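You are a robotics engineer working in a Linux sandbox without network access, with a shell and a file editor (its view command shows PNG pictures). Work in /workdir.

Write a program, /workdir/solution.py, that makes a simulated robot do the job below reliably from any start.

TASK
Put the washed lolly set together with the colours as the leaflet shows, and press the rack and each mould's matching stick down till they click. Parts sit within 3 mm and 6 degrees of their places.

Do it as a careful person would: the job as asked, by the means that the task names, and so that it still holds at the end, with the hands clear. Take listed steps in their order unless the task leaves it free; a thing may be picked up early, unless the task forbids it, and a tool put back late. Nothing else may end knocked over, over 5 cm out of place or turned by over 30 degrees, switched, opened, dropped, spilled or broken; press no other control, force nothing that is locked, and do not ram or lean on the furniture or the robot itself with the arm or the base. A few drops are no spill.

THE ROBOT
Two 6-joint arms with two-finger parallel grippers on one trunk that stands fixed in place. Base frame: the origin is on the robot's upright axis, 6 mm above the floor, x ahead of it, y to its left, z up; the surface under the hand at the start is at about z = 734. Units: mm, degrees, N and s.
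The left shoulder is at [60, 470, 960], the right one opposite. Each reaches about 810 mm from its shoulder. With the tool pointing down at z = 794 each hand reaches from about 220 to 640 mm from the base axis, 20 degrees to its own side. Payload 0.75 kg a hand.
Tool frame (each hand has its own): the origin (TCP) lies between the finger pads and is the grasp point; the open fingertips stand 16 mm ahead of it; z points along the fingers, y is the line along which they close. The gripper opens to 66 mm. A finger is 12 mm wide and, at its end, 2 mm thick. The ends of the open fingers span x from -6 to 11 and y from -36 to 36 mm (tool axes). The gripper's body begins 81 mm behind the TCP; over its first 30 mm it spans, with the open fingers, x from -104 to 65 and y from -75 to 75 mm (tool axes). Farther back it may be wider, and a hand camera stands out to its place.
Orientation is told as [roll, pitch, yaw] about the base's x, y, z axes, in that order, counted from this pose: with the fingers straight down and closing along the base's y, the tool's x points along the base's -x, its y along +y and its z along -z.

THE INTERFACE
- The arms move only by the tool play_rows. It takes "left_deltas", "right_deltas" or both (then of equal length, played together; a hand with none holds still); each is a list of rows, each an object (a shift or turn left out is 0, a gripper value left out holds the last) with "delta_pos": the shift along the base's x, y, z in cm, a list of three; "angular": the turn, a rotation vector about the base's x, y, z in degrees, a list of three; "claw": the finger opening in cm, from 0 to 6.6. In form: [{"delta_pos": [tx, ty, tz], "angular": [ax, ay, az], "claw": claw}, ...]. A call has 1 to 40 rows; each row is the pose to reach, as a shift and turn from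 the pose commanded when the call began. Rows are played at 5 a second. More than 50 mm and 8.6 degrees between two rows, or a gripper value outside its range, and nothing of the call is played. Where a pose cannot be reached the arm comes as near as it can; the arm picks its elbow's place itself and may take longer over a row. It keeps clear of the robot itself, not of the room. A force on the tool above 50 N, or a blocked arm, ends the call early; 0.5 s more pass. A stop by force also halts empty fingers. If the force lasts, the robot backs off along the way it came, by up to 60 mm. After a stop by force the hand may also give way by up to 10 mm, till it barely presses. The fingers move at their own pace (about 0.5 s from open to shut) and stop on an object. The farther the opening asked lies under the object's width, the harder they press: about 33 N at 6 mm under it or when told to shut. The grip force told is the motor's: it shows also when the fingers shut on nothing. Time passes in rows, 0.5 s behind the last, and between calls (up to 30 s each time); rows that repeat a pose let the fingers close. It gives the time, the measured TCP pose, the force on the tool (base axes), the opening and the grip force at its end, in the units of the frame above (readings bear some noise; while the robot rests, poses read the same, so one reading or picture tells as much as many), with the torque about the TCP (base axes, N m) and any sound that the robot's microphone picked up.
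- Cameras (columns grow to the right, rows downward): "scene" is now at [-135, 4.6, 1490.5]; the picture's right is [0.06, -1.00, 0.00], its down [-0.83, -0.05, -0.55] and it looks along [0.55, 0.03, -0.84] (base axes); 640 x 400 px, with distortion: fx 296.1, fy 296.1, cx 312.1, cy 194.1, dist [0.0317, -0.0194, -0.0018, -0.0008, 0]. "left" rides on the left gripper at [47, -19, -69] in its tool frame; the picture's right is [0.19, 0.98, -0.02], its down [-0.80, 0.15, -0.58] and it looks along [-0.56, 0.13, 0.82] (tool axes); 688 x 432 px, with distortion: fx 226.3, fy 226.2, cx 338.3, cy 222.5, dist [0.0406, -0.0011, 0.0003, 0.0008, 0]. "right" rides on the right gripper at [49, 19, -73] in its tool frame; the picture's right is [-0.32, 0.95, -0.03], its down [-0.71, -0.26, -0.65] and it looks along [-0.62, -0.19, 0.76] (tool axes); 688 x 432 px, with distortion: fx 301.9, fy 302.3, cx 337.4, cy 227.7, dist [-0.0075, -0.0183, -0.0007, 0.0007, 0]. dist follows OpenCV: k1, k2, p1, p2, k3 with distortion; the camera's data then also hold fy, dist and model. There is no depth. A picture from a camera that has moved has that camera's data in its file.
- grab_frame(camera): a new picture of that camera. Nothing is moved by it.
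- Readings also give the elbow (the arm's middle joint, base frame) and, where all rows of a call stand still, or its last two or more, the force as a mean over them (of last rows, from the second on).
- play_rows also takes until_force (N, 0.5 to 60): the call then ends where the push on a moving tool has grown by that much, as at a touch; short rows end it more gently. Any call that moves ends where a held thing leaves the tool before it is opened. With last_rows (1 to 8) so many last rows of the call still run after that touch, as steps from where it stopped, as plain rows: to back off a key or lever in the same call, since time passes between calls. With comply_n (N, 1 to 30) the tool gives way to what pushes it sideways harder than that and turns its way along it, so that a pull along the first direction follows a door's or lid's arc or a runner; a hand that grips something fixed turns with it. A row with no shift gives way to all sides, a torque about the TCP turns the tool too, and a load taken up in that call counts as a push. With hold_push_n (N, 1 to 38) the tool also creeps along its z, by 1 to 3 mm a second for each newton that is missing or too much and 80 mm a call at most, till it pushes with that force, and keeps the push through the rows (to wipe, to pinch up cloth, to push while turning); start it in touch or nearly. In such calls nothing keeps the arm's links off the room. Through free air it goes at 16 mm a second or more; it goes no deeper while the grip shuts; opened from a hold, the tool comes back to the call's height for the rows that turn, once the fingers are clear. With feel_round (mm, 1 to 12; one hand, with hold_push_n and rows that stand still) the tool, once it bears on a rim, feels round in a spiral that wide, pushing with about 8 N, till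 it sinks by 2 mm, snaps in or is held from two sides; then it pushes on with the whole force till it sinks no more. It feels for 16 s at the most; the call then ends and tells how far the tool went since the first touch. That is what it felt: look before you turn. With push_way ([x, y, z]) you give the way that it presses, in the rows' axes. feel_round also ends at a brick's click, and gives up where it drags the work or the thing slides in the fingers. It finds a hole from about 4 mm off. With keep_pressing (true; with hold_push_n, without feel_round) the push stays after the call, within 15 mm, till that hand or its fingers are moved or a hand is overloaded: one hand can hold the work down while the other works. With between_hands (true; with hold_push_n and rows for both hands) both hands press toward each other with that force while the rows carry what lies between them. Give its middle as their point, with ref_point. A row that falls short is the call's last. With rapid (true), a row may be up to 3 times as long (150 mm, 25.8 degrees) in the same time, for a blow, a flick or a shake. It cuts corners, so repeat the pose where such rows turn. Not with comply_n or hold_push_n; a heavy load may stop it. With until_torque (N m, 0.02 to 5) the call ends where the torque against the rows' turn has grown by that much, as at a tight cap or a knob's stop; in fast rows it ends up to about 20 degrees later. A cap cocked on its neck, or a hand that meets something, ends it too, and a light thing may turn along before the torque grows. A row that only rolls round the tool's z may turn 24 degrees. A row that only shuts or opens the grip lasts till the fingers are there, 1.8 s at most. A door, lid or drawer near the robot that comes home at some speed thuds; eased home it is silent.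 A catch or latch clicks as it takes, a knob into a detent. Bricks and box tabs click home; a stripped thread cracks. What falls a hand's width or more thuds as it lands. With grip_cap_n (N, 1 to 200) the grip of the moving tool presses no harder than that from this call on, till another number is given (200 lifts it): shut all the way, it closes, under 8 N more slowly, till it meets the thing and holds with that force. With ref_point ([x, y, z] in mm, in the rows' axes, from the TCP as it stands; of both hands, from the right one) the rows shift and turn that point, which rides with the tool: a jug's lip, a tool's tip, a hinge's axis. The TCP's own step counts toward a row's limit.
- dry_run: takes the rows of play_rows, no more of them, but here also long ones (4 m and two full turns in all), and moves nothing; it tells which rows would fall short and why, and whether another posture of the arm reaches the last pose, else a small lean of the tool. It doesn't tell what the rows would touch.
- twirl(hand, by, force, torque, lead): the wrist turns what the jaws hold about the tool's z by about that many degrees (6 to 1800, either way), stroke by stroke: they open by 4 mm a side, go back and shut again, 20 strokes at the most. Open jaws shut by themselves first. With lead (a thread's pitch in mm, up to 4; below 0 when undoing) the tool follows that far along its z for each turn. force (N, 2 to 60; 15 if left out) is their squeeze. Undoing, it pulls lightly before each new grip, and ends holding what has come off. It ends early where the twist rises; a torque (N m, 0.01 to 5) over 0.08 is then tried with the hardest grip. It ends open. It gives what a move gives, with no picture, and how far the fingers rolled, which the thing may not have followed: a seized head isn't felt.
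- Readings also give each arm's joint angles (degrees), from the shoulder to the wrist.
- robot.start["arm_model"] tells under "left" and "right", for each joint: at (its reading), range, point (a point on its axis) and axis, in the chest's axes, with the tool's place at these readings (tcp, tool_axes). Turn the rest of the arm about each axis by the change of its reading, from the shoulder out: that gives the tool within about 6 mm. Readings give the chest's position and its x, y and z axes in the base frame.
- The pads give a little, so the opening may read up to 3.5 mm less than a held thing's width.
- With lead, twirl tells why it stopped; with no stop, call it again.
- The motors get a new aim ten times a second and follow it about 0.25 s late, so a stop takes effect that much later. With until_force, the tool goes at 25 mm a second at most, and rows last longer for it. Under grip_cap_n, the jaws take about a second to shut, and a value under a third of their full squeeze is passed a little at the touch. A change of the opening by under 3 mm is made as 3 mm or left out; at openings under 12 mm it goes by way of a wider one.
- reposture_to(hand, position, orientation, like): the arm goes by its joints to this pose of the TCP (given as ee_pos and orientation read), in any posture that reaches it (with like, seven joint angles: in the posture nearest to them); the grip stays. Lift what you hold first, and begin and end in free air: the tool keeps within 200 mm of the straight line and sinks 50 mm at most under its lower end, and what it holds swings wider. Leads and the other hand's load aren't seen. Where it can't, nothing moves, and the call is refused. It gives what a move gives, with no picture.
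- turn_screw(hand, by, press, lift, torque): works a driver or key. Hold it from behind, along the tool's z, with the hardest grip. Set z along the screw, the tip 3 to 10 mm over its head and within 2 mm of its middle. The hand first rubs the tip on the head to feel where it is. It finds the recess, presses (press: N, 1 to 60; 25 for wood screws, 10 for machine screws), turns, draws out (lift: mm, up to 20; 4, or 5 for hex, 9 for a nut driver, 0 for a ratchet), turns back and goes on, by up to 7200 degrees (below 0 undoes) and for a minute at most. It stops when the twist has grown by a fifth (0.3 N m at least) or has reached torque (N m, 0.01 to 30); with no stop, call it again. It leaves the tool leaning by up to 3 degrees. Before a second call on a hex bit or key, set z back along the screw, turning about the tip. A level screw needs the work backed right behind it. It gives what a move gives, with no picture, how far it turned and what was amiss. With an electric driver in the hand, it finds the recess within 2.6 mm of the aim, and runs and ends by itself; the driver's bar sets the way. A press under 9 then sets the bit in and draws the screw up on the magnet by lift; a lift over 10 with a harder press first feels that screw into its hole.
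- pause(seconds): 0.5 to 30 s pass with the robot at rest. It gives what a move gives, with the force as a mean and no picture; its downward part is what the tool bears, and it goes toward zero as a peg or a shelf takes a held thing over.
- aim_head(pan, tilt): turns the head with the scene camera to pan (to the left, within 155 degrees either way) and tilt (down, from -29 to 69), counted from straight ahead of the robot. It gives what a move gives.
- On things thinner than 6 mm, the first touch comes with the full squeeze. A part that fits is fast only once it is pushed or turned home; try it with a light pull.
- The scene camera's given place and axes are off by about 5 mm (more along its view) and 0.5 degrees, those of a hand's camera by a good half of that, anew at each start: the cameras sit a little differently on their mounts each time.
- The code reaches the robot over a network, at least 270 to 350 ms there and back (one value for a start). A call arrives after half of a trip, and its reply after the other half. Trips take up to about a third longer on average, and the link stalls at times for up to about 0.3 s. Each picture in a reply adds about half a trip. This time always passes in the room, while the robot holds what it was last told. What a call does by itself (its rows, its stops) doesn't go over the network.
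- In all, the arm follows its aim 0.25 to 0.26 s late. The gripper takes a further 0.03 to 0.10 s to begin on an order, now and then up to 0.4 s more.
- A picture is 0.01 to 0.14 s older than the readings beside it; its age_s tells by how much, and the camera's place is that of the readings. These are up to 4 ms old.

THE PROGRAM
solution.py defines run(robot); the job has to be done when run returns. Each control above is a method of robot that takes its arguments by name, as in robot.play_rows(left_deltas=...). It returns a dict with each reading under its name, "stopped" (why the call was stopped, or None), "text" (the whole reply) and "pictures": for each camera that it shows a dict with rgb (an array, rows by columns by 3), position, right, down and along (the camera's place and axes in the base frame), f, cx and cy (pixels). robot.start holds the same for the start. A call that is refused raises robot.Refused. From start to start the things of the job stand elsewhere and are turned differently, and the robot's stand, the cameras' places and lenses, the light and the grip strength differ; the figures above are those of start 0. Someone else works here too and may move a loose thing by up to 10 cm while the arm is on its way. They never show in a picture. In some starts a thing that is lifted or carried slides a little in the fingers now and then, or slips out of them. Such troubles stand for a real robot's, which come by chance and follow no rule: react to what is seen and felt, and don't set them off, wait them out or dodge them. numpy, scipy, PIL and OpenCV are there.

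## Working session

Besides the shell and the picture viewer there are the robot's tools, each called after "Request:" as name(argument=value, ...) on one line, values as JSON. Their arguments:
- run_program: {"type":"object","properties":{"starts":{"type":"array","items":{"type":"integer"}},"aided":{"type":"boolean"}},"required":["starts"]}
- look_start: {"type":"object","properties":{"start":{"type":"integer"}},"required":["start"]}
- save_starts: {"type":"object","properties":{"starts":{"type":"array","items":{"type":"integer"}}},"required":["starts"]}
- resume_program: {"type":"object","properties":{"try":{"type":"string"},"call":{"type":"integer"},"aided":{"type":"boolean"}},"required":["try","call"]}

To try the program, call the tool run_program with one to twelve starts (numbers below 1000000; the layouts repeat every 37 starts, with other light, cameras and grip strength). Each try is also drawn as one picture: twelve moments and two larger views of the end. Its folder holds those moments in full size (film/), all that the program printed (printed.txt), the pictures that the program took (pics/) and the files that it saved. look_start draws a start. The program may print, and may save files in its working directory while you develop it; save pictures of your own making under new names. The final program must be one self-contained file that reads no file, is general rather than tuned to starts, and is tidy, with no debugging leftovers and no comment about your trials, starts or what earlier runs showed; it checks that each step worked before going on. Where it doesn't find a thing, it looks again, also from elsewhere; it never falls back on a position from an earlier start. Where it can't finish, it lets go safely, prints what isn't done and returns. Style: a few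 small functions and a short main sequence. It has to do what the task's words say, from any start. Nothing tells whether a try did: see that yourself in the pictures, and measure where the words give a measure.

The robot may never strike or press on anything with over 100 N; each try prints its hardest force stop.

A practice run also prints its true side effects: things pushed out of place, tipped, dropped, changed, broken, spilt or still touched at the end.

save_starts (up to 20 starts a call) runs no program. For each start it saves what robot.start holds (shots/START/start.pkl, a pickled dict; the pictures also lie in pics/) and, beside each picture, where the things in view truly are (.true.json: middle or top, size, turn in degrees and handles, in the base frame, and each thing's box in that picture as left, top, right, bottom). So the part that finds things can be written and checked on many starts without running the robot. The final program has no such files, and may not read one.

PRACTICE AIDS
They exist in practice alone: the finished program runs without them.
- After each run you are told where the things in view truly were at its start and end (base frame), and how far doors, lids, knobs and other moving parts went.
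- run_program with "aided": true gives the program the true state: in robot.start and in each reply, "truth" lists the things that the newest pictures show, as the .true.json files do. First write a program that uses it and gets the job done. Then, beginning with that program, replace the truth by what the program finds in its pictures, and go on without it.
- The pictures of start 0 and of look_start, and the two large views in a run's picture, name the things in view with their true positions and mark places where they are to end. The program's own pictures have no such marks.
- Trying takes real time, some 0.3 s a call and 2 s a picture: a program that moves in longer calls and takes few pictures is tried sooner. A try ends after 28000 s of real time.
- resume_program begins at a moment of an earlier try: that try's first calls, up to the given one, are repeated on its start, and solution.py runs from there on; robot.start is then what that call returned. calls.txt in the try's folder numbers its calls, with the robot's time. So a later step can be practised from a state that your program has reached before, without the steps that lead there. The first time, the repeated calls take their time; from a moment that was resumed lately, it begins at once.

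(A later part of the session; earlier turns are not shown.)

```bash
cd /workdir && wc -l src/*.py dev.py && cat src/a_geometry.py src/b_shapes.py
```

```text
   78 src/a_geometry.py
  120 src/b_shapes.py
  346 src/c_vision.py
   88 src/d_kin.py
  179 src/e_arm.py
  265 src/f_bench.py
  185 src/g_find.py
  240 src/h_grasp.py
  246 src/i_build.py
   79 src/z_main.py
   57 dev.py
 1883 total
"""Puts the lolly set together: rack onto the stand, moulds into the rack, sticks into the moulds."""
import copy
import itertools
from collections import Counter

import cv2
import numpy as np
from numpy.linalg import inv, norm
from scipy import ndimage
from scipy.optimize import least_squares, linear_sum_assignment
from scipy.spatial import ConvexHull, cKDTree
from scipy.spatial.distance import cdist
from scipy.spatial.transform import Rotation

# ---------------------------------------------------------------- geometry (mm and degrees)

X, Y, Z = np.eye(3)


def unit(v):
    return v / (norm(v, axis=-1, keepdims=True) + 1e-12)


def shift(x=0, y=0, z=0):
    pose = np.eye(4)
    pose[:3, 3] = x, y, z
    return pose


def turn(axis, angle):
    return twist(np.multiply.outer(angle, np.r_[0, 0, 0, axis]))


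def twist(step):
    """Pose for a shift and a rotation vector, or a stack of poses for many."""
    step = np.asarray(step, float)
    poses = np.tile(np.eye(4), (step.size // 6, 1, 1))
    poses[:, :3, :3] = Rotation.from_rotvec(step.reshape(-1, 6)[:, 3:], degrees=True).as_matrix()
    poses[:, :3, 3] = step.reshape(-1, 6)[:, :3]
    return poses.reshape(step.shape[:-1] + (4, 4))


def untwist(pose):
    return np.r_[pose[:3, 3], Rotation.from_matrix(pose[:3, :3]).as_rotvec(degrees=True)]


def apart(a, b):
    """Distance and angle between two poses."""
    step = untwist(inv(a) @ b)
    return norm(step[:3]), norm(step[3:])


def frame(origin, z_axis, x_hint):
    z_axis = unit(np.asarray(z_axis, float))
    y_axis = unit(np.cross(z_axis, x_hint))
    pose = shift(*origin)
    pose[:3, :3] = np.c_[np.cross(y_axis, z_axis), y_axis, z_axis]
    return pose


def moved(pose, points):
    """The points carried by a pose, or by each of a stack of poses."""
    origin = pose[:3, 3] if pose.ndim == 2 else pose[..., None, :3, 3]
    return points @ np.swapaxes(pose[..., :3, :3], -1, -2) + origin


def combined(*stacks):
    """All products of one pose from each stack."""
    poses = np.eye(4)[None]
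    for stack in stacks:
        poses = (poses[:, None] @ np.reshape(stack, (1, -1, 4, 4))).reshape(-1, 4, 4)
    return poses


def lattice(*axes):
    return np.stack(np.meshgrid(*axes, indexing="ij"), -1)


# ---------------------------------------------------------------- shapes of the parts


class Loft:
    """Solid or cavity through rings (z, half length, half width); power 2 is round, SQUARE has corners."""

    SQUARE = 60

    def __init__(self, rings, power=2, at=(0, 0), hollow=False):
        self.rings, self.power, self.at, self.hollow = np.array(rings, float), power, np.array(at, float), hollow

    def scaled(self, scale):
        return Loft(self.rings * scale, self.power, self.at * scale, self.hollow)

    def edges(self):
        """For each edge: its two ends and the normals of the two faces that meet there."""
        if self.power == self.SQUARE:
            outline = np.array([[1., 1], [-1, 1], [-1, -1], [1, -1]])
        else:
            angles = np.linspace(0, 2 * np.pi, 32 if self.rings[:, 1].max() > 8 else 16, endpoint=False)
            outline = np.c_[np.cos(angles), np.sin(angles)]
            outline /= norm(outline, self.power, axis=1, keepdims=True)
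        start = np.array([np.c_[outline * (a, b) + self.at, np.full(len(outline), z)] for z, a, b in self.rings])
        end = np.roll(start, -1, 1)
        sides = unit(np.cross(end[1:] - start[:-1], start[1:] - end[:-1])) * (-1 if self.hollow else 1)
        top = np.zeros_like(start[:1]) + Z
        faces = np.concatenate([-top, sides, top])
        around = np.stack([start, end, faces[:-1], faces[1:]], 2)
        along = np.stack([start[:-1], start[1:], sides, np.roll(sides, 1, 1)], 2)
        return np.concatenate([around, along]).reshape(-1, 4, 3)

    def holds(self, points, margin):
        z, a, b = self.rings.T
        x, y = np.abs(points[:, :2] - self.at).T
        inside = (points[:, 2] > z[0] - margin) & (points[:, 2] < z[-1] + margin)
        inside &= (x < a.max() + margin) & (y < b.max() + margin)
        height = points[inside, 2]
        x, y = x[inside] / (np.interp(height, z, a) + margin), y[inside] / (np.interp(height, z, b) + margin)
        inside[inside] = x ** self.power + y ** self.power < 1
        return inside


class Shape:
    """Lofts joined into one body, with points along its edges."""

    def __init__(self, lofts, scale=1.0, seen_above=-np.inf):
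        self.lofts = [loft.scaled(scale) for loft in lofts]
        edges = np.concatenate([loft.edges() for loft in self.lofts])
        counts = np.ceil(norm(edges[:, 1] - edges[:, 0], axis=1) / 3.1 / scale).astype(int)
        share = np.concatenate([(np.arange(n) + .5) / n for n in counts])[:, None]
        start, end, self.left_normals, self.right_normals = np.repeat(edges, counts, 0).transpose(1, 0, 2)
        self.points, self.tangents = start + share * (end - start), unit(end - start)
        self.wanted = self.points[:, 2] > seen_above * scale
        self.sharp = (self.left_normals * self.right_normals).sum(1) < .4
        self.outlines = {}
        outward = unit(self.left_normals + self.right_normals)
        spread = np.unique(np.round(self.points / 8), axis=0, return_index=True)[1]
        self.core, halo = (self.points - 1.5 * outward)[spread], (self.points + 6 * outward)[spread]
        self.halo = halo[~np.any([loft.holds(halo, 3) for loft in self.lofts], 0)]
        self.middle = self.points.mean(0)

    def holds(self, points, margin=0.0):
        inside = np.zeros(len(points), bool)
        for loft in self.lofts:
            if loft.hollow:
                inside[inside] = ~loft.holds(points[inside], -margin)
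            else:
                inside |= loft.holds(points, margin)
        return inside

    def hides(self, points, eye, margin=-.3, steps=np.arange(2, 140, 2)):
        """Which of the points have the body between them and the eye."""
        probes = (points[:, None] + unit(eye - points)[:, None] * steps[:, None]).reshape(-1, 3)
        hit = ((probes > self.points.min(0) - margin) & (probes < self.points.max(0) + margin)).all(1)
        hit[hit] = self.holds(probes[hit], margin)
        return hit.reshape(len(points), len(steps)).any(1)

    def outline(self, eye):
        """Edge points seen from the eye, their tangents, outward normals, and which border on the background."""
        key = tuple(np.round(unit(eye) * 40)) + (round(np.log(norm(eye)) * 10),)
        if key not in self.outlines:
            if len(self.outlines) > 150:
                self.outlines.clear()
            sight = unit(eye - self.points)
            left, right = (self.left_normals * sight).sum(1) > 0, (self.right_normals * sight).sum(1) > 0
            seen = np.flatnonzero(self.wanted & ((left ^ right) | (left & right & self.sharp)))
            seen = seen[~self.hides(self.points[seen], eye)]
            outward = unit(np.cross(self.tangents[seen], sight[seen]))
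            outward *= np.sign((outward * (self.left_normals + self.right_normals)[seen]).sum(1))[:, None]
            backed = self.hides(self.points[seen] + 1.2 * outward, eye, 0, np.arange(-80, 80, 2))
            self.outlines[key] = self.points[seen], self.tangents[seen], outward, (left ^ right)[seen] & ~backed
        return self.outlines[key]


CORNERS = list(itertools.product((-1, 1), (-1, 1)))
PEGS = [(96 * x, 50 * y) for x, y in CORNERS]
HOLES = [(x, y) for y in (30, -30) for x in (-60, 0, 60)]
RACK = ([Loft([(0, 108, 62), (5, 108, 62)], Loft.SQUARE)]
        + [Loft([(0, 21.7, 15.3), (5, 21.7, 15.3)], 3.66, at, hollow=True) for at in HOLES]
        + [Loft([(0, 4.4, 4.4), (5, 4.4, 4.4)], 2, at, hollow=True) for at in PEGS]
        + [Loft([(5, 3.5, 19.5), (26, 3.5, 19.5)], Loft.SQUARE, (x, 0)) for x in (-103, 103)])
STAND = ([Loft([(0, 111, 67.4), (14.4, 111, 67.4)], Loft.SQUARE),
          Loft([(5.3, 108.3, 64.7), (14.4, 108.3, 64.7)], Loft.SQUARE, hollow=True)]
         + [Loft([(5.3, 6.5, 6.5), (61.2, 6.5, 6.5)], 2, at) for at in PEGS]
         + [Loft([(61.2, 3.8, 3.8), (70.7, 3.8, 3.8)], 2, at) for at in PEGS])
MOULD = [Loft([(0, 17.2, 11.3), (56.7, 20.9, 14.1)], 3.7), Loft([(56.7, 23.4, 17), (69.7, 23.4, 17)], 3.7),
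         Loft([(3, 15.3, 9.4), (69.7, 19.4, 13)], 3.7, hollow=True)]
STICK = [Loft([(-51.7, 2.9, 2.9), (-50.2, 3.9, 3.9), (-6.8, 3.9, 3.9)]),
         Loft([(-6.8, 16.4, 10.4), (-3.8, 18.3, 11.9), (0, 18.3, 11.9)], 3.6),
         Loft([(0, 23.8, 17.5), (4, 23.8, 17.5)], 3.6),
         Loft([(4, 9, 5.9), (22, 11.7, 5.9), (30, 11.9, 6), (35.8, 9, 4.5)], 3.7)]
BLOCK_SIZES = (200, 115, 30), (200, 30, 115), (115, 30, 200)  # of the sticks' block, on each of its faces


def box(length, width, height):
    """A box with rings all over its sides and its top, which lies at z = 5."""
    sides = [(z, length / 2, width / 2) for z in range(5 - height, 5, 6)]
    return [Loft(sides + [(5 + d / 1e3, length / 2 - d, width / 2 - d) for d in range(0, width // 2, 5)], Loft.SQUARE)]
```

```bash
cd /workdir && cat src/c_vision.py src/d_kin.py
```

```text
# ---------------------------------------------------------------- pictures and fitting shapes to them

# hue, its spread, and the saturations at which a pixel begins to count and counts fully
COLOURS = {"red": (1, 14, .3, .6), "orange": (23, 11, .4, .7), "yellow": (46, 13, .35, .65),
           "green": (120, 24, .25, .45), "blue": (220, 16, .3, .55), "purple": (272, 26, .2, .4)}


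def hue_gap(hue, colour):
    """Difference from a colour's hue, in its spreads."""
    return ((hue - colour[0] + 180) % 360 - 180) / colour[1]


def sample(image, pixels):
    count = pixels[..., 0].size
    rows = np.zeros((count // 500 + 1, 500, 2), np.float32)
    rows.reshape(-1, 2)[:count] = np.clip(pixels, -99, 9999).reshape(-1, 2)
    values = cv2.remap(image, rows, None, cv2.INTER_LINEAR).reshape((-1,) + image.shape[2:])
    return np.float32(values[:count]).reshape(pixels.shape[:-1] + image.shape[2:])


def blur(image, sigma):
    return cv2.GaussianBlur(image, (0, 0), sigma)


class View:
    """An undistorted picture with its camera's pose; `free` tells for each pixel how deep the sight is open."""

    def __init__(self, picture, balance=1):
        self.lens = np.array([[picture["f"], 0, picture["cx"] - .5], [0, picture["fy"], picture["cy"] - .5], [0, 0, 1]])
        size = picture["rgb"].shape[1::-1]
        maps = cv2.initUndistortRectifyMap(self.lens, np.array(picture["dist"]), None, self.lens, size, cv2.CV_32FC1)
        self.image = blur(cv2.remap(picture["rgb"], *maps, cv2.INTER_CUBIC), .6)
        inside = np.pad(np.full(np.subtract(size[::-1], 6), 3000, np.uint16), 3)
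        self.free = np.minimum(inside, cv2.remap(inside, *maps, cv2.INTER_NEAREST))
        self.pose = frame(picture["position"], picture["along"], picture["right"])
        self.balance, self.tints = balance, {}

    def depths(self, points):
        return (points - self.pose[:3, 3]) @ self.pose[:3, 2]

    def pixels(self, points):
        seen = moved(inv(self.pose), points) @ self.lens.T
        return np.where(seen[..., 2:] > 1, seen[..., :2] / np.maximum(seen[..., 2:], 1), -99)

    def shows(self, points):
        return sample(self.free, self.pixels(points)) > np.abs(self.depths(points))

    def behind(self, bodies):
        """The same view with the sight barred by these convex bodies, each given by points."""
        view = copy.copy(self)
        view.free = self.free.copy()
        bodies = [body[self.depths(body) > 8] for body in bodies]
        for body in sorted(filter(len, bodies), key=lambda body: -self.depths(body).min()):
            hull, depth = cv2.convexHull(np.int32(self.pixels(body).round())), int(self.depths(body).min())
            cv2.polylines(cv2.fillConvexPoly(view.free, hull, depth), [hull], True, depth, 5)
        view.free = np.minimum(view.free, self.free)
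        return view

    def tint(self, colour):
        """Saturation of each pixel, in percent, as far as it has this colour's hue."""
        if colour not in self.tints:
            self.tints.clear()
            h, s, v = cv2.split(cv2.cvtColor(np.float32(self.image) * self.balance, cv2.COLOR_RGB2HSV))
            off = np.square(hue_gap(h, colour))
            self.tints[colour] = np.uint8(100 * s * np.exp(-off * off) * np.clip((s * v - 4) / 8, 0, 1))
        return self.tints[colour]

    def likeness(self, colour, pixels):
        """How much these pixels look like a part of this colour, from 0 to 1."""
        pale, vivid = colour[2:]
        return np.clip((sample(self.tint(colour), pixels) / 100 - pale) / (vivid - pale), 0, 1)


def find_edges(view, shape, pose, reach, colour=None):
    """Matches the shape's edges with the picture's; gives points, pixels, normals and weights (0: not found)."""
    points, tangents, outward, free = shape.outline(moved(inv(pose), view.pose[:3, 3]))
    at, shown = view.pixels(moved(pose, points)), view.shows(moved(pose, points))
    if shown.sum() < 5:
        return points[:0], at[:0], at[:0], np.zeros(0), np.zeros(0)
    points, at, free = points[shown], at[shown], free[shown]
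    along = unit(view.pixels(moved(pose, points + .1 * tangents[shown])) - at)
    across = along[:, ::-1] * (1, -1)
    across *= np.sign((across * (view.pixels(moved(pose, points + .1 * outward[shown])) - at)).sum(1))[:, None]
    steps = np.arange(-round(5 * reach) - 3, round(5 * reach) + 4) / 2
    lines = at[:, None] + across[:, None] * steps[:, None]
    profile = sum(sample(view.image, lines + side * along[:, None]) for side in (-1, 0, 1)) / 3
    slope = norm(np.gradient(profile, .5, axis=1), axis=2)
    peak = np.pad((slope[:, 1:-1] >= slope[:, 2:]) & (slope[:, 1:-1] > slope[:, :-2]), ((0, 0), (1, 1)))
    merit = peak * slope ** 2 / (slope ** 2 + 60)
    if colour:
        inner, outer = (sample(view.tint(colour), lines + side * across[:, None]) / 100 for side in (-1.5, 1.5))
        merit = merit * (np.maximum(inner, outer * ~free[:, None]) > .7 * colour[2])
        merit *= np.where(free[:, None], np.clip(5 * (inner - outer), .3 * (reach < 2), 1), .5 if reach < 2 else .3)
    rows, best = np.arange(len(at)), (merit * np.exp(-(steps / reach) ** 2 / 2)).argmax(1).clip(1, len(steps) - 2)
    before, here, after = (slope[rows, best + k] for k in (-1, 0, 1))
    offset = steps[best] + np.clip((before - after) / np.minimum(before - 2 * here + after, -1e-3), -1, 1) / 4
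    return points, at + across * offset[:, None], across, merit[rows, best], np.where(free | (not colour), 1, .3)


def misfit(view, pose, edges):
    points, found, across = edges[:3]
    return ((view.pixels(moved(pose, points)) - found) * across).sum(1)


# how far a fit may shift and turn a pose along and about its axes
FREE = np.array([12., 12, 12, 12, 12, 12])
FLAT = np.array([12, 12, 1e-3, 1e-3, 1e-3, 12])
NUDGES = np.vstack([np.zeros(6), np.eye(6) / 100])


def fit(views, shape, pose, colour=None, reaches=(5, 3, 2, 1.4, 1, 1), freedom=FREE, axes=None):
    """Draws the pose onto the pictures' edges; also gives the share of the visible edges that then match."""
    axes = pose @ shift(*shape.middle) if axes is None else axes
    offset, change = inv(axes) @ pose, np.zeros(6)
    for reach in reaches:
        matches = [(view, find_edges(view, shape, pose, reach, colour)) for view in views]
        weight, due = np.hstack([[[], []]] + [edges[3:] for _, edges in matches])
        if weight.sum() < 10:
            return pose, 0.0
        errors = np.array([np.concatenate([misfit(view, nudged, edges) for view, edges in matches])
                           for nudged in axes @ twist(change + NUDGES) @ offset])
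        slopes, step, stiffness = (errors[1:] - errors[0]) * 100, np.zeros(6), np.diag((3 * reach / freedom) ** 2)
        for _ in range(5):
            left = errors[0] + step @ slopes
            pull = slopes * weight / (1 + (left / (.5 * reach)) ** 2)
            step = -np.linalg.solve(pull @ slopes.T + stiffness, pull @ errors[0] + stiffness @ change)
        change += step
        pose = axes @ twist(change) @ offset
    return pose, np.average((np.abs(left) < 1.2 * reach) & (weight > .12), weights=due)


def refit(views, shape, pose, colour, freedom=FREE, fine=1.5):
    """The best of several fits from about this pose, since a single one can catch on the wrong edge of a rim."""
    def fit_from(start, *reaches):
        return fit(views, shape, start, colour, (*reaches, 1.9, 1.9, fine, fine), freedom, axes)

    axes = shift(*moved(pose, shape.middle))
    best = best_match([fit_from(pose, 8, 5, 4, 3), fit_from(pose)])
    if .2 < best[1] < .8:
        best = best_match([best] + [fit_from(shift(3 * x, 3 * y) @ best[0], 1.9) for x, y in CORNERS])
    return best


def best_match(fits):
    return max(fits, key=lambda found: found[1])


def best_views(views, points, count, colour=None):
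    """The views that show most of these points, and of the colour at them, from nearest and from different sides."""
    rays, chosen = np.array([view.pose[:3, 3] for view in views]) - points.mean(0), []
    worth = np.array([view.shows(points).mean() ** 2 for view in views]) / norm(rays, axis=1) ** 1.5
    if colour:
        worth *= [np.mean(view.likeness(colour, view.pixels(points)) > .1) for view in views]
    while len(chosen) < count and worth.max() > 0:
        best = worth.argmax()
        chosen.append(views[best])
        worth *= 1 - .8 * np.exp(-(norm(unit(rays) - unit(rays[best]), axis=1) / .4) ** 2)
        worth[best] = 0
    return chosen


def colour_volume(views, colour, cells):
    """For each cell of space: how well the views that show it, the near ones above all, agree on this colour."""
    if len(cells) > 8:
        return np.concatenate([colour_volume(views, colour, half) for half in np.array_split(cells, 2)])
    total, weights, count = np.zeros((3,) + cells.shape[:-1], np.float32)
    for view in views:
        pixels, rays = view.pixels(cells), cells - view.pose[:3, 3]
        shown = sample(view.free, pixels) > np.abs(rays @ view.pose[:3, 2])
        weight = shown / (np.einsum("...i,...i", rays, rays) / 200 ** 2 + .5)
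        total += weight * np.log(view.likeness(colour, pixels) + .08)
        weights += weight
        count += shown
    return np.exp(total / (weights + 1e-9)) * (count >= min(2, len(views)))


def peaks(values, spacing, count):
    """Indexes of the highest local maxima."""
    where = np.argwhere((values == ndimage.maximum_filter(values, spacing)) & (values > 0))
    return [tuple(index) for index in where[np.argsort(-values[tuple(where.T)])[:count]]]


def attitudes():
    """Turns spread over all the ways that a part with a half-turn symmetry can lie."""
    return np.array([turn(Z, heading) @ turn(X, tilt) @ turn(Z, roll)
                     for tilt in np.linspace(0, 180, 14)
                     for heading in np.linspace(0, 360, max(1, round(26 * np.sin(np.radians(tilt)))), endpoint=False)
                     for roll in np.arange(0, 180, 30)])


ATTITUDES = attitudes()


def pose_guesses(views, shape, colour, centre, count, cell=3.0, half=30):
    """Poses near the centre that fill the shape with its colour and leave the space around it free."""
    axis = np.arange(-half, half + 1)
    volume = colour_volume(views, colour, centre + cell * lattice(axis, axis, axis))
    volume = np.uint8(200 * ndimage.gaussian_filter(volume, .7)).ravel()
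    strides = len(axis) ** np.array([2, 1, 0])
    shifts = lattice(*[np.arange(-6, 7, 2)] * 3).reshape(-1, 3)
    shifts = shifts[norm(shifts, axis=1) < 6.5]

    def filling(points):
        cells = np.rint((points - shape.middle) @ ATTITUDES[:, :3, :3].transpose(0, 2, 1) / cell).astype(int) @ strides
        return np.array([volume[cells + start].mean(1) for start in (shifts + half) @ strides])

    score = filling(shape.core) - .7 * filling(shape.halo)
    guesses = []
    for i in np.argsort(-score.max(0)):
        pose = shift(*centre + cell * shifts[score[:, i].argmax()]) @ ATTITUDES[i] @ shift(*-shape.middle)
        if all(pose[:3, 2] @ other[:3, 2] < .9 or abs(pose[:3, 0] @ other[:3, 0]) < .7 for other in guesses):
            guesses.append(pose)
            yield pose
        if len(guesses) == count:
            return


NEARBY = lattice(*[np.arange(-16, 17, 8)] * 3).reshape(-1, 3)


def find_near(views, shape, colour, centre, likely):
    """Pose and match of a coloured part that lies in any way about this place; the likely poses are tried first."""
    best = shift(*centre), 0.0
    for guess in itertools.chain(likely, pose_guesses(views, shape, colour, centre, 7)):
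        best = best_match([best, fit(views, shape, guess, colour, (5, 4, 3, 2, 1.4, 1))])
        if best[1] > .75:
            break
    rolls = [0, 90] if .3 < best[1] < .75 else [0]
    return best_match(refit(views, shape, start, colour, fine=1) for start in best[0] @ turn(Z, rolls))


def hue_at(views, points, colour):
    """The usual hue at these points, among the pixels that are roughly of this colour."""
    seen = [sample(view.image, view.pixels(points)) * view.shows(points)[:, None] * view.balance for view in views]
    h, s, _ = cv2.cvtColor(np.float32(seen), cv2.COLOR_RGB2HSV).T
    gaps = hue_gap(h, colour)
    return colour[0] + colour[1] * float(np.median(np.r_[0, gaps[(np.abs(gaps) < 2.5) & (s > colour[2])]]))


def white_balance(views, points):
    """Gains of red, green and blue that make these points grey."""
    grey = np.median(np.concatenate([sample(view.image, view.pixels(points))[view.shows(points)] for view in views]), 0)
    return grey.mean() / grey


def colour_spots(views, colour, low, high, count, cell=6.0):
    """Places in a box where something of this colour and of about a part's size lies."""
    cells = lattice(*[np.arange(a, b, cell) for a, b in zip(low, high)])
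    volume = ndimage.gaussian_filter(colour_volume(views, colour, cells) - .08, 11 / cell, mode="constant")
    blobs = volume - ndimage.gaussian_filter(volume, (27 / cell, 27 / cell, 0)).clip(0)
    return [cells[index] for index in peaks(blobs - .03, 7, count)]


# the stretch of the table that is mapped: its corner, the size of a cell, and the number of cells along x and y
MAP_CORNER, MAP_CELL, MAP_SIZE = (180, -600), 3, (216, 400)


def from_above(view, image, level):
    """What an image of this view shows on the level plane at this height."""
    to = inv(view.pose)
    warp = view.lens @ np.c_[to[:3, :2] * MAP_CELL, moved(to, np.r_[MAP_CORNER, level])]
    return cv2.warpPerspective(image, warp, MAP_SIZE, flags=cv2.INTER_LINEAR | cv2.WARP_INVERSE_MAP)


def open_sight(view):
    return np.float32(cv2.erode(view.free, np.ones((11, 11))) > 2000)


def flat_guesses(views, shape, level, count):
    """Upright poses at which the shape's low edges run along edges of the pictures."""
    field = 0
    for view in views:
        dy, dx = np.gradient(blur(from_above(view, np.log(np.float32(view.image) + 12), level + 6), .7), axis=(0, 1))
        grain = ((dx + 1j * dy) ** 2).sum(2)
        field = field + grain / (np.abs(grain) + .002) * from_above(view, open_sight(view), level + 6)
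    field = np.fft.fft2(ndimage.gaussian_filter(field, 1))
    low = shape.wanted & shape.sharp & (shape.points[:, 2] < 17) & (np.abs(shape.tangents[:, 2]) < .1)
    turns, scores = turn(Z, np.arange(0, 180, 3)), []
    for pose in turns:
        stamp = np.zeros_like(field)
        columns, rows, _ = np.rint(moved(pose, shape.points[low]) / MAP_CELL).astype(int).T
        np.add.at(stamp, (rows, columns), -(moved(pose, shape.tangents[low]) @ (1, 1j, 0)) ** 2)
        scores.append(np.float32(np.fft.ifft2(field * np.fft.fft2(stamp).conj()).real))
    best = np.argmax(scores, 0)
    return [shift(*MAP_CORNER, level) @ shift(MAP_CELL * column, MAP_CELL * row) @ turns[best[row, column]]
            for row, column in peaks(np.max(scores, 0), 11, count)]


def find_flat(views, shape, level, freedom=FLAT):
    """Pose and match of a large part where it lies flat at this height."""
    return best_match(fit(best_views(views, moved(guess, shape.core), 6), shape, guess, freedom=freedom)
                      for guess in flat_guesses(views, shape, level, 5))


def texture(view):
    """Features of each pixel that change little with the camera and its exposure, weighted by the sight's steepness."""
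    r, g, b = cv2.split(np.log(np.float32(view.image) + 12))
    image = np.dstack([(r + g + b) / 5, (r - b) * .7, (g - (r + b) / 2) * .8])
    edge = np.sqrt(sum((slope ** 2).sum(2) for slope in np.gradient(blur(image, .8), axis=(0, 1))))
    edge /= blur(edge, 3) + .006
    band = blur(image, 1.3) - blur(image, 3)
    band /= np.sqrt(blur((band ** 2).sum(2), 3) + .012 ** 2)[..., None]
    features = band[..., 0], band[..., 1] - .6 * band[..., 2], 1.5 * (blur(edge, .8) - blur(edge, 3)), 1 + 0 * edge
    rows, columns = np.indices(edge.shape)
    rays = unit(np.dstack([columns, rows, 1 + 0 * rows]) @ inv(view.lens).T) @ view.pose[:3, :3].T
    return np.int8(np.rint(np.dstack(features).clip(-3, 3) * (40 * open_sight(view) * rays[..., 2] ** 2)[..., None]))


def agreement_at(views, textures, level):
    """For each cell of a level plane: how alike it looks in the views, and in how many it is seen."""
    total, squares = np.zeros((2,) + MAP_SIZE[::-1] + (4,), np.float32)
    for view, features in zip(views, textures):
        if view.pose[2, 3] > level + 25:
            seen = from_above(view, np.float32(features), level) / 40
            total += seen
            cv2.accumulateSquare(seen, squares)
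    pairs = total ** 2 - squares
    return pairs @ np.float32([1, 1, 1, 0]) / (pairs[..., 3] + 6), np.uint8(total[..., 3] * 5)


def relief(views, table):
    """Points in space on whose look the views agree: the edges and marks of all that stands on the table."""
    textures, levels = [texture(view) for view in views], np.arange(table - 9, table + 250, MAP_CELL)
    agreement, count = (np.zeros((len(levels), *MAP_SIZE[::-1]), kind) for kind in (np.float32, np.uint8))
    for i, level in enumerate(levels):
        agreement[i], count[i] = agreement_at(views, textures, level)
    del textures
    ndimage.gaussian_filter(agreement, (.6, 1.2, 1.2), output=agreement)
    best = (agreement == ndimage.maximum_filter(agreement, (7, 1, 1))) & (agreement > .22)
    best &= agreement > ndimage.maximum_filter(agreement, (15, 5, 5)) * .75
    points = np.argwhere(best)[:, ::-1] * MAP_CELL + np.r_[MAP_CORNER, levels[0]]
    return points[unrivalled(views, points, agreement[best] * np.sqrt(count[best]))]


def unrivalled(views, points, strength):
    """Which points are seen often, and mostly with no far stronger one on the same line of sight."""
    beaten, seen = np.zeros((2, len(points)))
    for view in views:
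        shown, strongest = view.shows(points), np.zeros(view.free.shape, np.float32)
        columns, rows = view.pixels(points[shown]).round().astype(int).T
        np.maximum.at(strongest, (rows, columns), strength[shown])
        beaten[shown] += strength[shown] < .7 * cv2.dilate(strongest, np.ones((5, 5)))[rows, columns]
        seen += shown
    return (beaten < .4 * seen) & (seen >= 4)


# ---------------------------------------------------------------- arm kinematics

UPPER_ARM, FOREARM, HAND_LENGTH = (59.55, 0, 300), 300, 199.8
JOINT_LOW = np.array([-60, -70, 22, -165, 12, -170])
JOINT_HIGH = np.array([100, 68.5, 150, 165, 121, 170])


def shoulder(side):
    """Side is 1 for the left arm and -1 for the right one."""
    return np.array([60., 470 * side, 960])


def links(side, joints):
    """Poses of the elbow, the wrist and the tool for one set of joint angles or a stack of them."""
    q = np.moveaxis(np.asarray(joints, float), -1, 0)
    elbow = shift(*shoulder(side)) @ turn(Z, -side * q[0]) @ turn(Y, q[1]) @ shift(*UPPER_ARM) @ turn(Y, q[2])
    wrist = elbow @ shift(z=FOREARM) @ turn(Z, -side * q[3]) @ turn(Y, q[4])
    return elbow, wrist, wrist @ turn(Z, -side * q[5]) @ shift(z=HAND_LENGTH)


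def tool_pose(side, joints):
    return links(side, joints)[2]


def joint_angles(side, pose):
    """Joint angles for one tool pose or a stack of them; NaN where the arm is too short."""
    wrist = pose[..., :3, 3] - HAND_LENGTH * pose[..., :3, 2] - shoulder(side)
    upper, span, crook = norm(UPPER_ARM), norm(wrist, axis=-1), np.arctan2(UPPER_ARM[0], UPPER_ARM[2])
    x, y, z = np.moveaxis(wrist, -1, 0)
    at_shoulder = np.arccos(np.clip((upper ** 2 + span ** 2 - FOREARM ** 2) / (2 * upper * span), -1, 1))
    at_elbow = np.arccos(np.clip((upper ** 2 + FOREARM ** 2 - span ** 2) / (2 * upper * FOREARM), -1, 1))
    pan, lift, bend = np.degrees([np.arctan2(y, x), np.arctan2(np.hypot(x, y), z) - at_shoulder - crook,
                                  np.pi - at_elbow + crook])
    rest = np.swapaxes(turn(Z, pan) @ turn(Y, lift + bend), -1, -2) @ pose
    roll, nod, spin = np.degrees([np.arctan2(rest[..., 1, 2], rest[..., 0, 2]), np.arccos(rest[..., 2, 2].clip(-1, 1)),
                                  np.arctan2(rest[..., 2, 1], -rest[..., 2, 0])])
    joints = np.stack([-side * pan, lift, bend, -side * roll, nod, -side * spin], -1)
    return np.where((span < upper + FOREARM)[..., None], joints, np.nan)


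def leeway(joints):
    """How many degrees the joints keep from their limits; negative where the pose is out of reach."""
    return np.nan_to_num(np.minimum(joints - JOINT_LOW, JOINT_HIGH - joints).min(-1), nan=-99)


PAD, FINGERTIP = 3, 16  # x of the pads' middle and z of their ends, in the tool's frame
# cuts across a finger: z, x from, x to, and its inner and outer side counted from the pad
FINGER = np.array([(16, -2, 8, 0, 2.5), (-22, -9.5, 16, 2, 17), (-42, -14, 24, 3, 21), (-52, -17, 31, 3, 25),
                   (-68, -16, 20, 3, 27)])
# balls (x, y, z, radius) that fill the hand behind its fingers
PALM = np.array([(4, y, -88, 25) for y in (-58, -29, 0, 29, 58)] + [(52, y, -83, 18) for y in (-18, 18)]
                + [(-92, y, -116, 29) for y in (-10, 10)]
                + [(-55, 0, -120, 26), (0, 0, -125, 42), (0, 0, -165, 38), (0, 0, -200, 42)], float)
BALL = unit(lattice(*[(-1, -.3, .3, 1)] * 3).reshape(-1, 3))


def finger_bodies(width):
    """Corners of the convex pieces of both fingers at this opening."""
    return np.array([[(x, side * (width / 2 + y), cut[0]) for cut in cuts for x in cut[1:3] for y in cut[3:]]
                     for cuts in zip(FINGER, FINGER[1:]) for side in (-1, 1)])


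def hand_balls(width):
    """Balls that fill the whole hand at this opening, or at each of many."""
    balls = []
    for z in (14.5, 10, 4, -3, -12, -23, -37, -52):
        x0, x1, inner, outer = (np.interp(-z, -FINGER[:, 0], column) for column in FINGER.T[1:])
        radius = (outer - inner) / 2
        balls += [(x, inner + radius, z, radius) for x in np.linspace(x0 + radius, x1 - radius, 3 if z > 0 else 2)]
    finger = balls + np.multiply.outer(width, [(0, .5, 0, 0)])
    return np.concatenate([finger, finger * (1, -1, 1, 1), PALM + 0 * finger[..., :1, :]], -2)


def moved_balls(pose, balls):
    centres = moved(pose, balls[..., :3])
    return np.concatenate([centres, balls[..., 3:] + 0 * centres[..., :1]], -1)


def gap_between(balls, others):
    """Least gap between one set of balls, or each of many sets, and another set."""
    centres = np.array_split(balls[..., :3].reshape(-1, 3), balls.size // 20000 + 1)
    gaps = np.concatenate([(cdist(some, others[:, :3]) - others[:, 3]).min(1) for some in centres])
    return (gaps.reshape(balls.shape[:-1]) - balls[..., 3]).min(-1)


# ---------------------------------------------------------------- moving an arm
```

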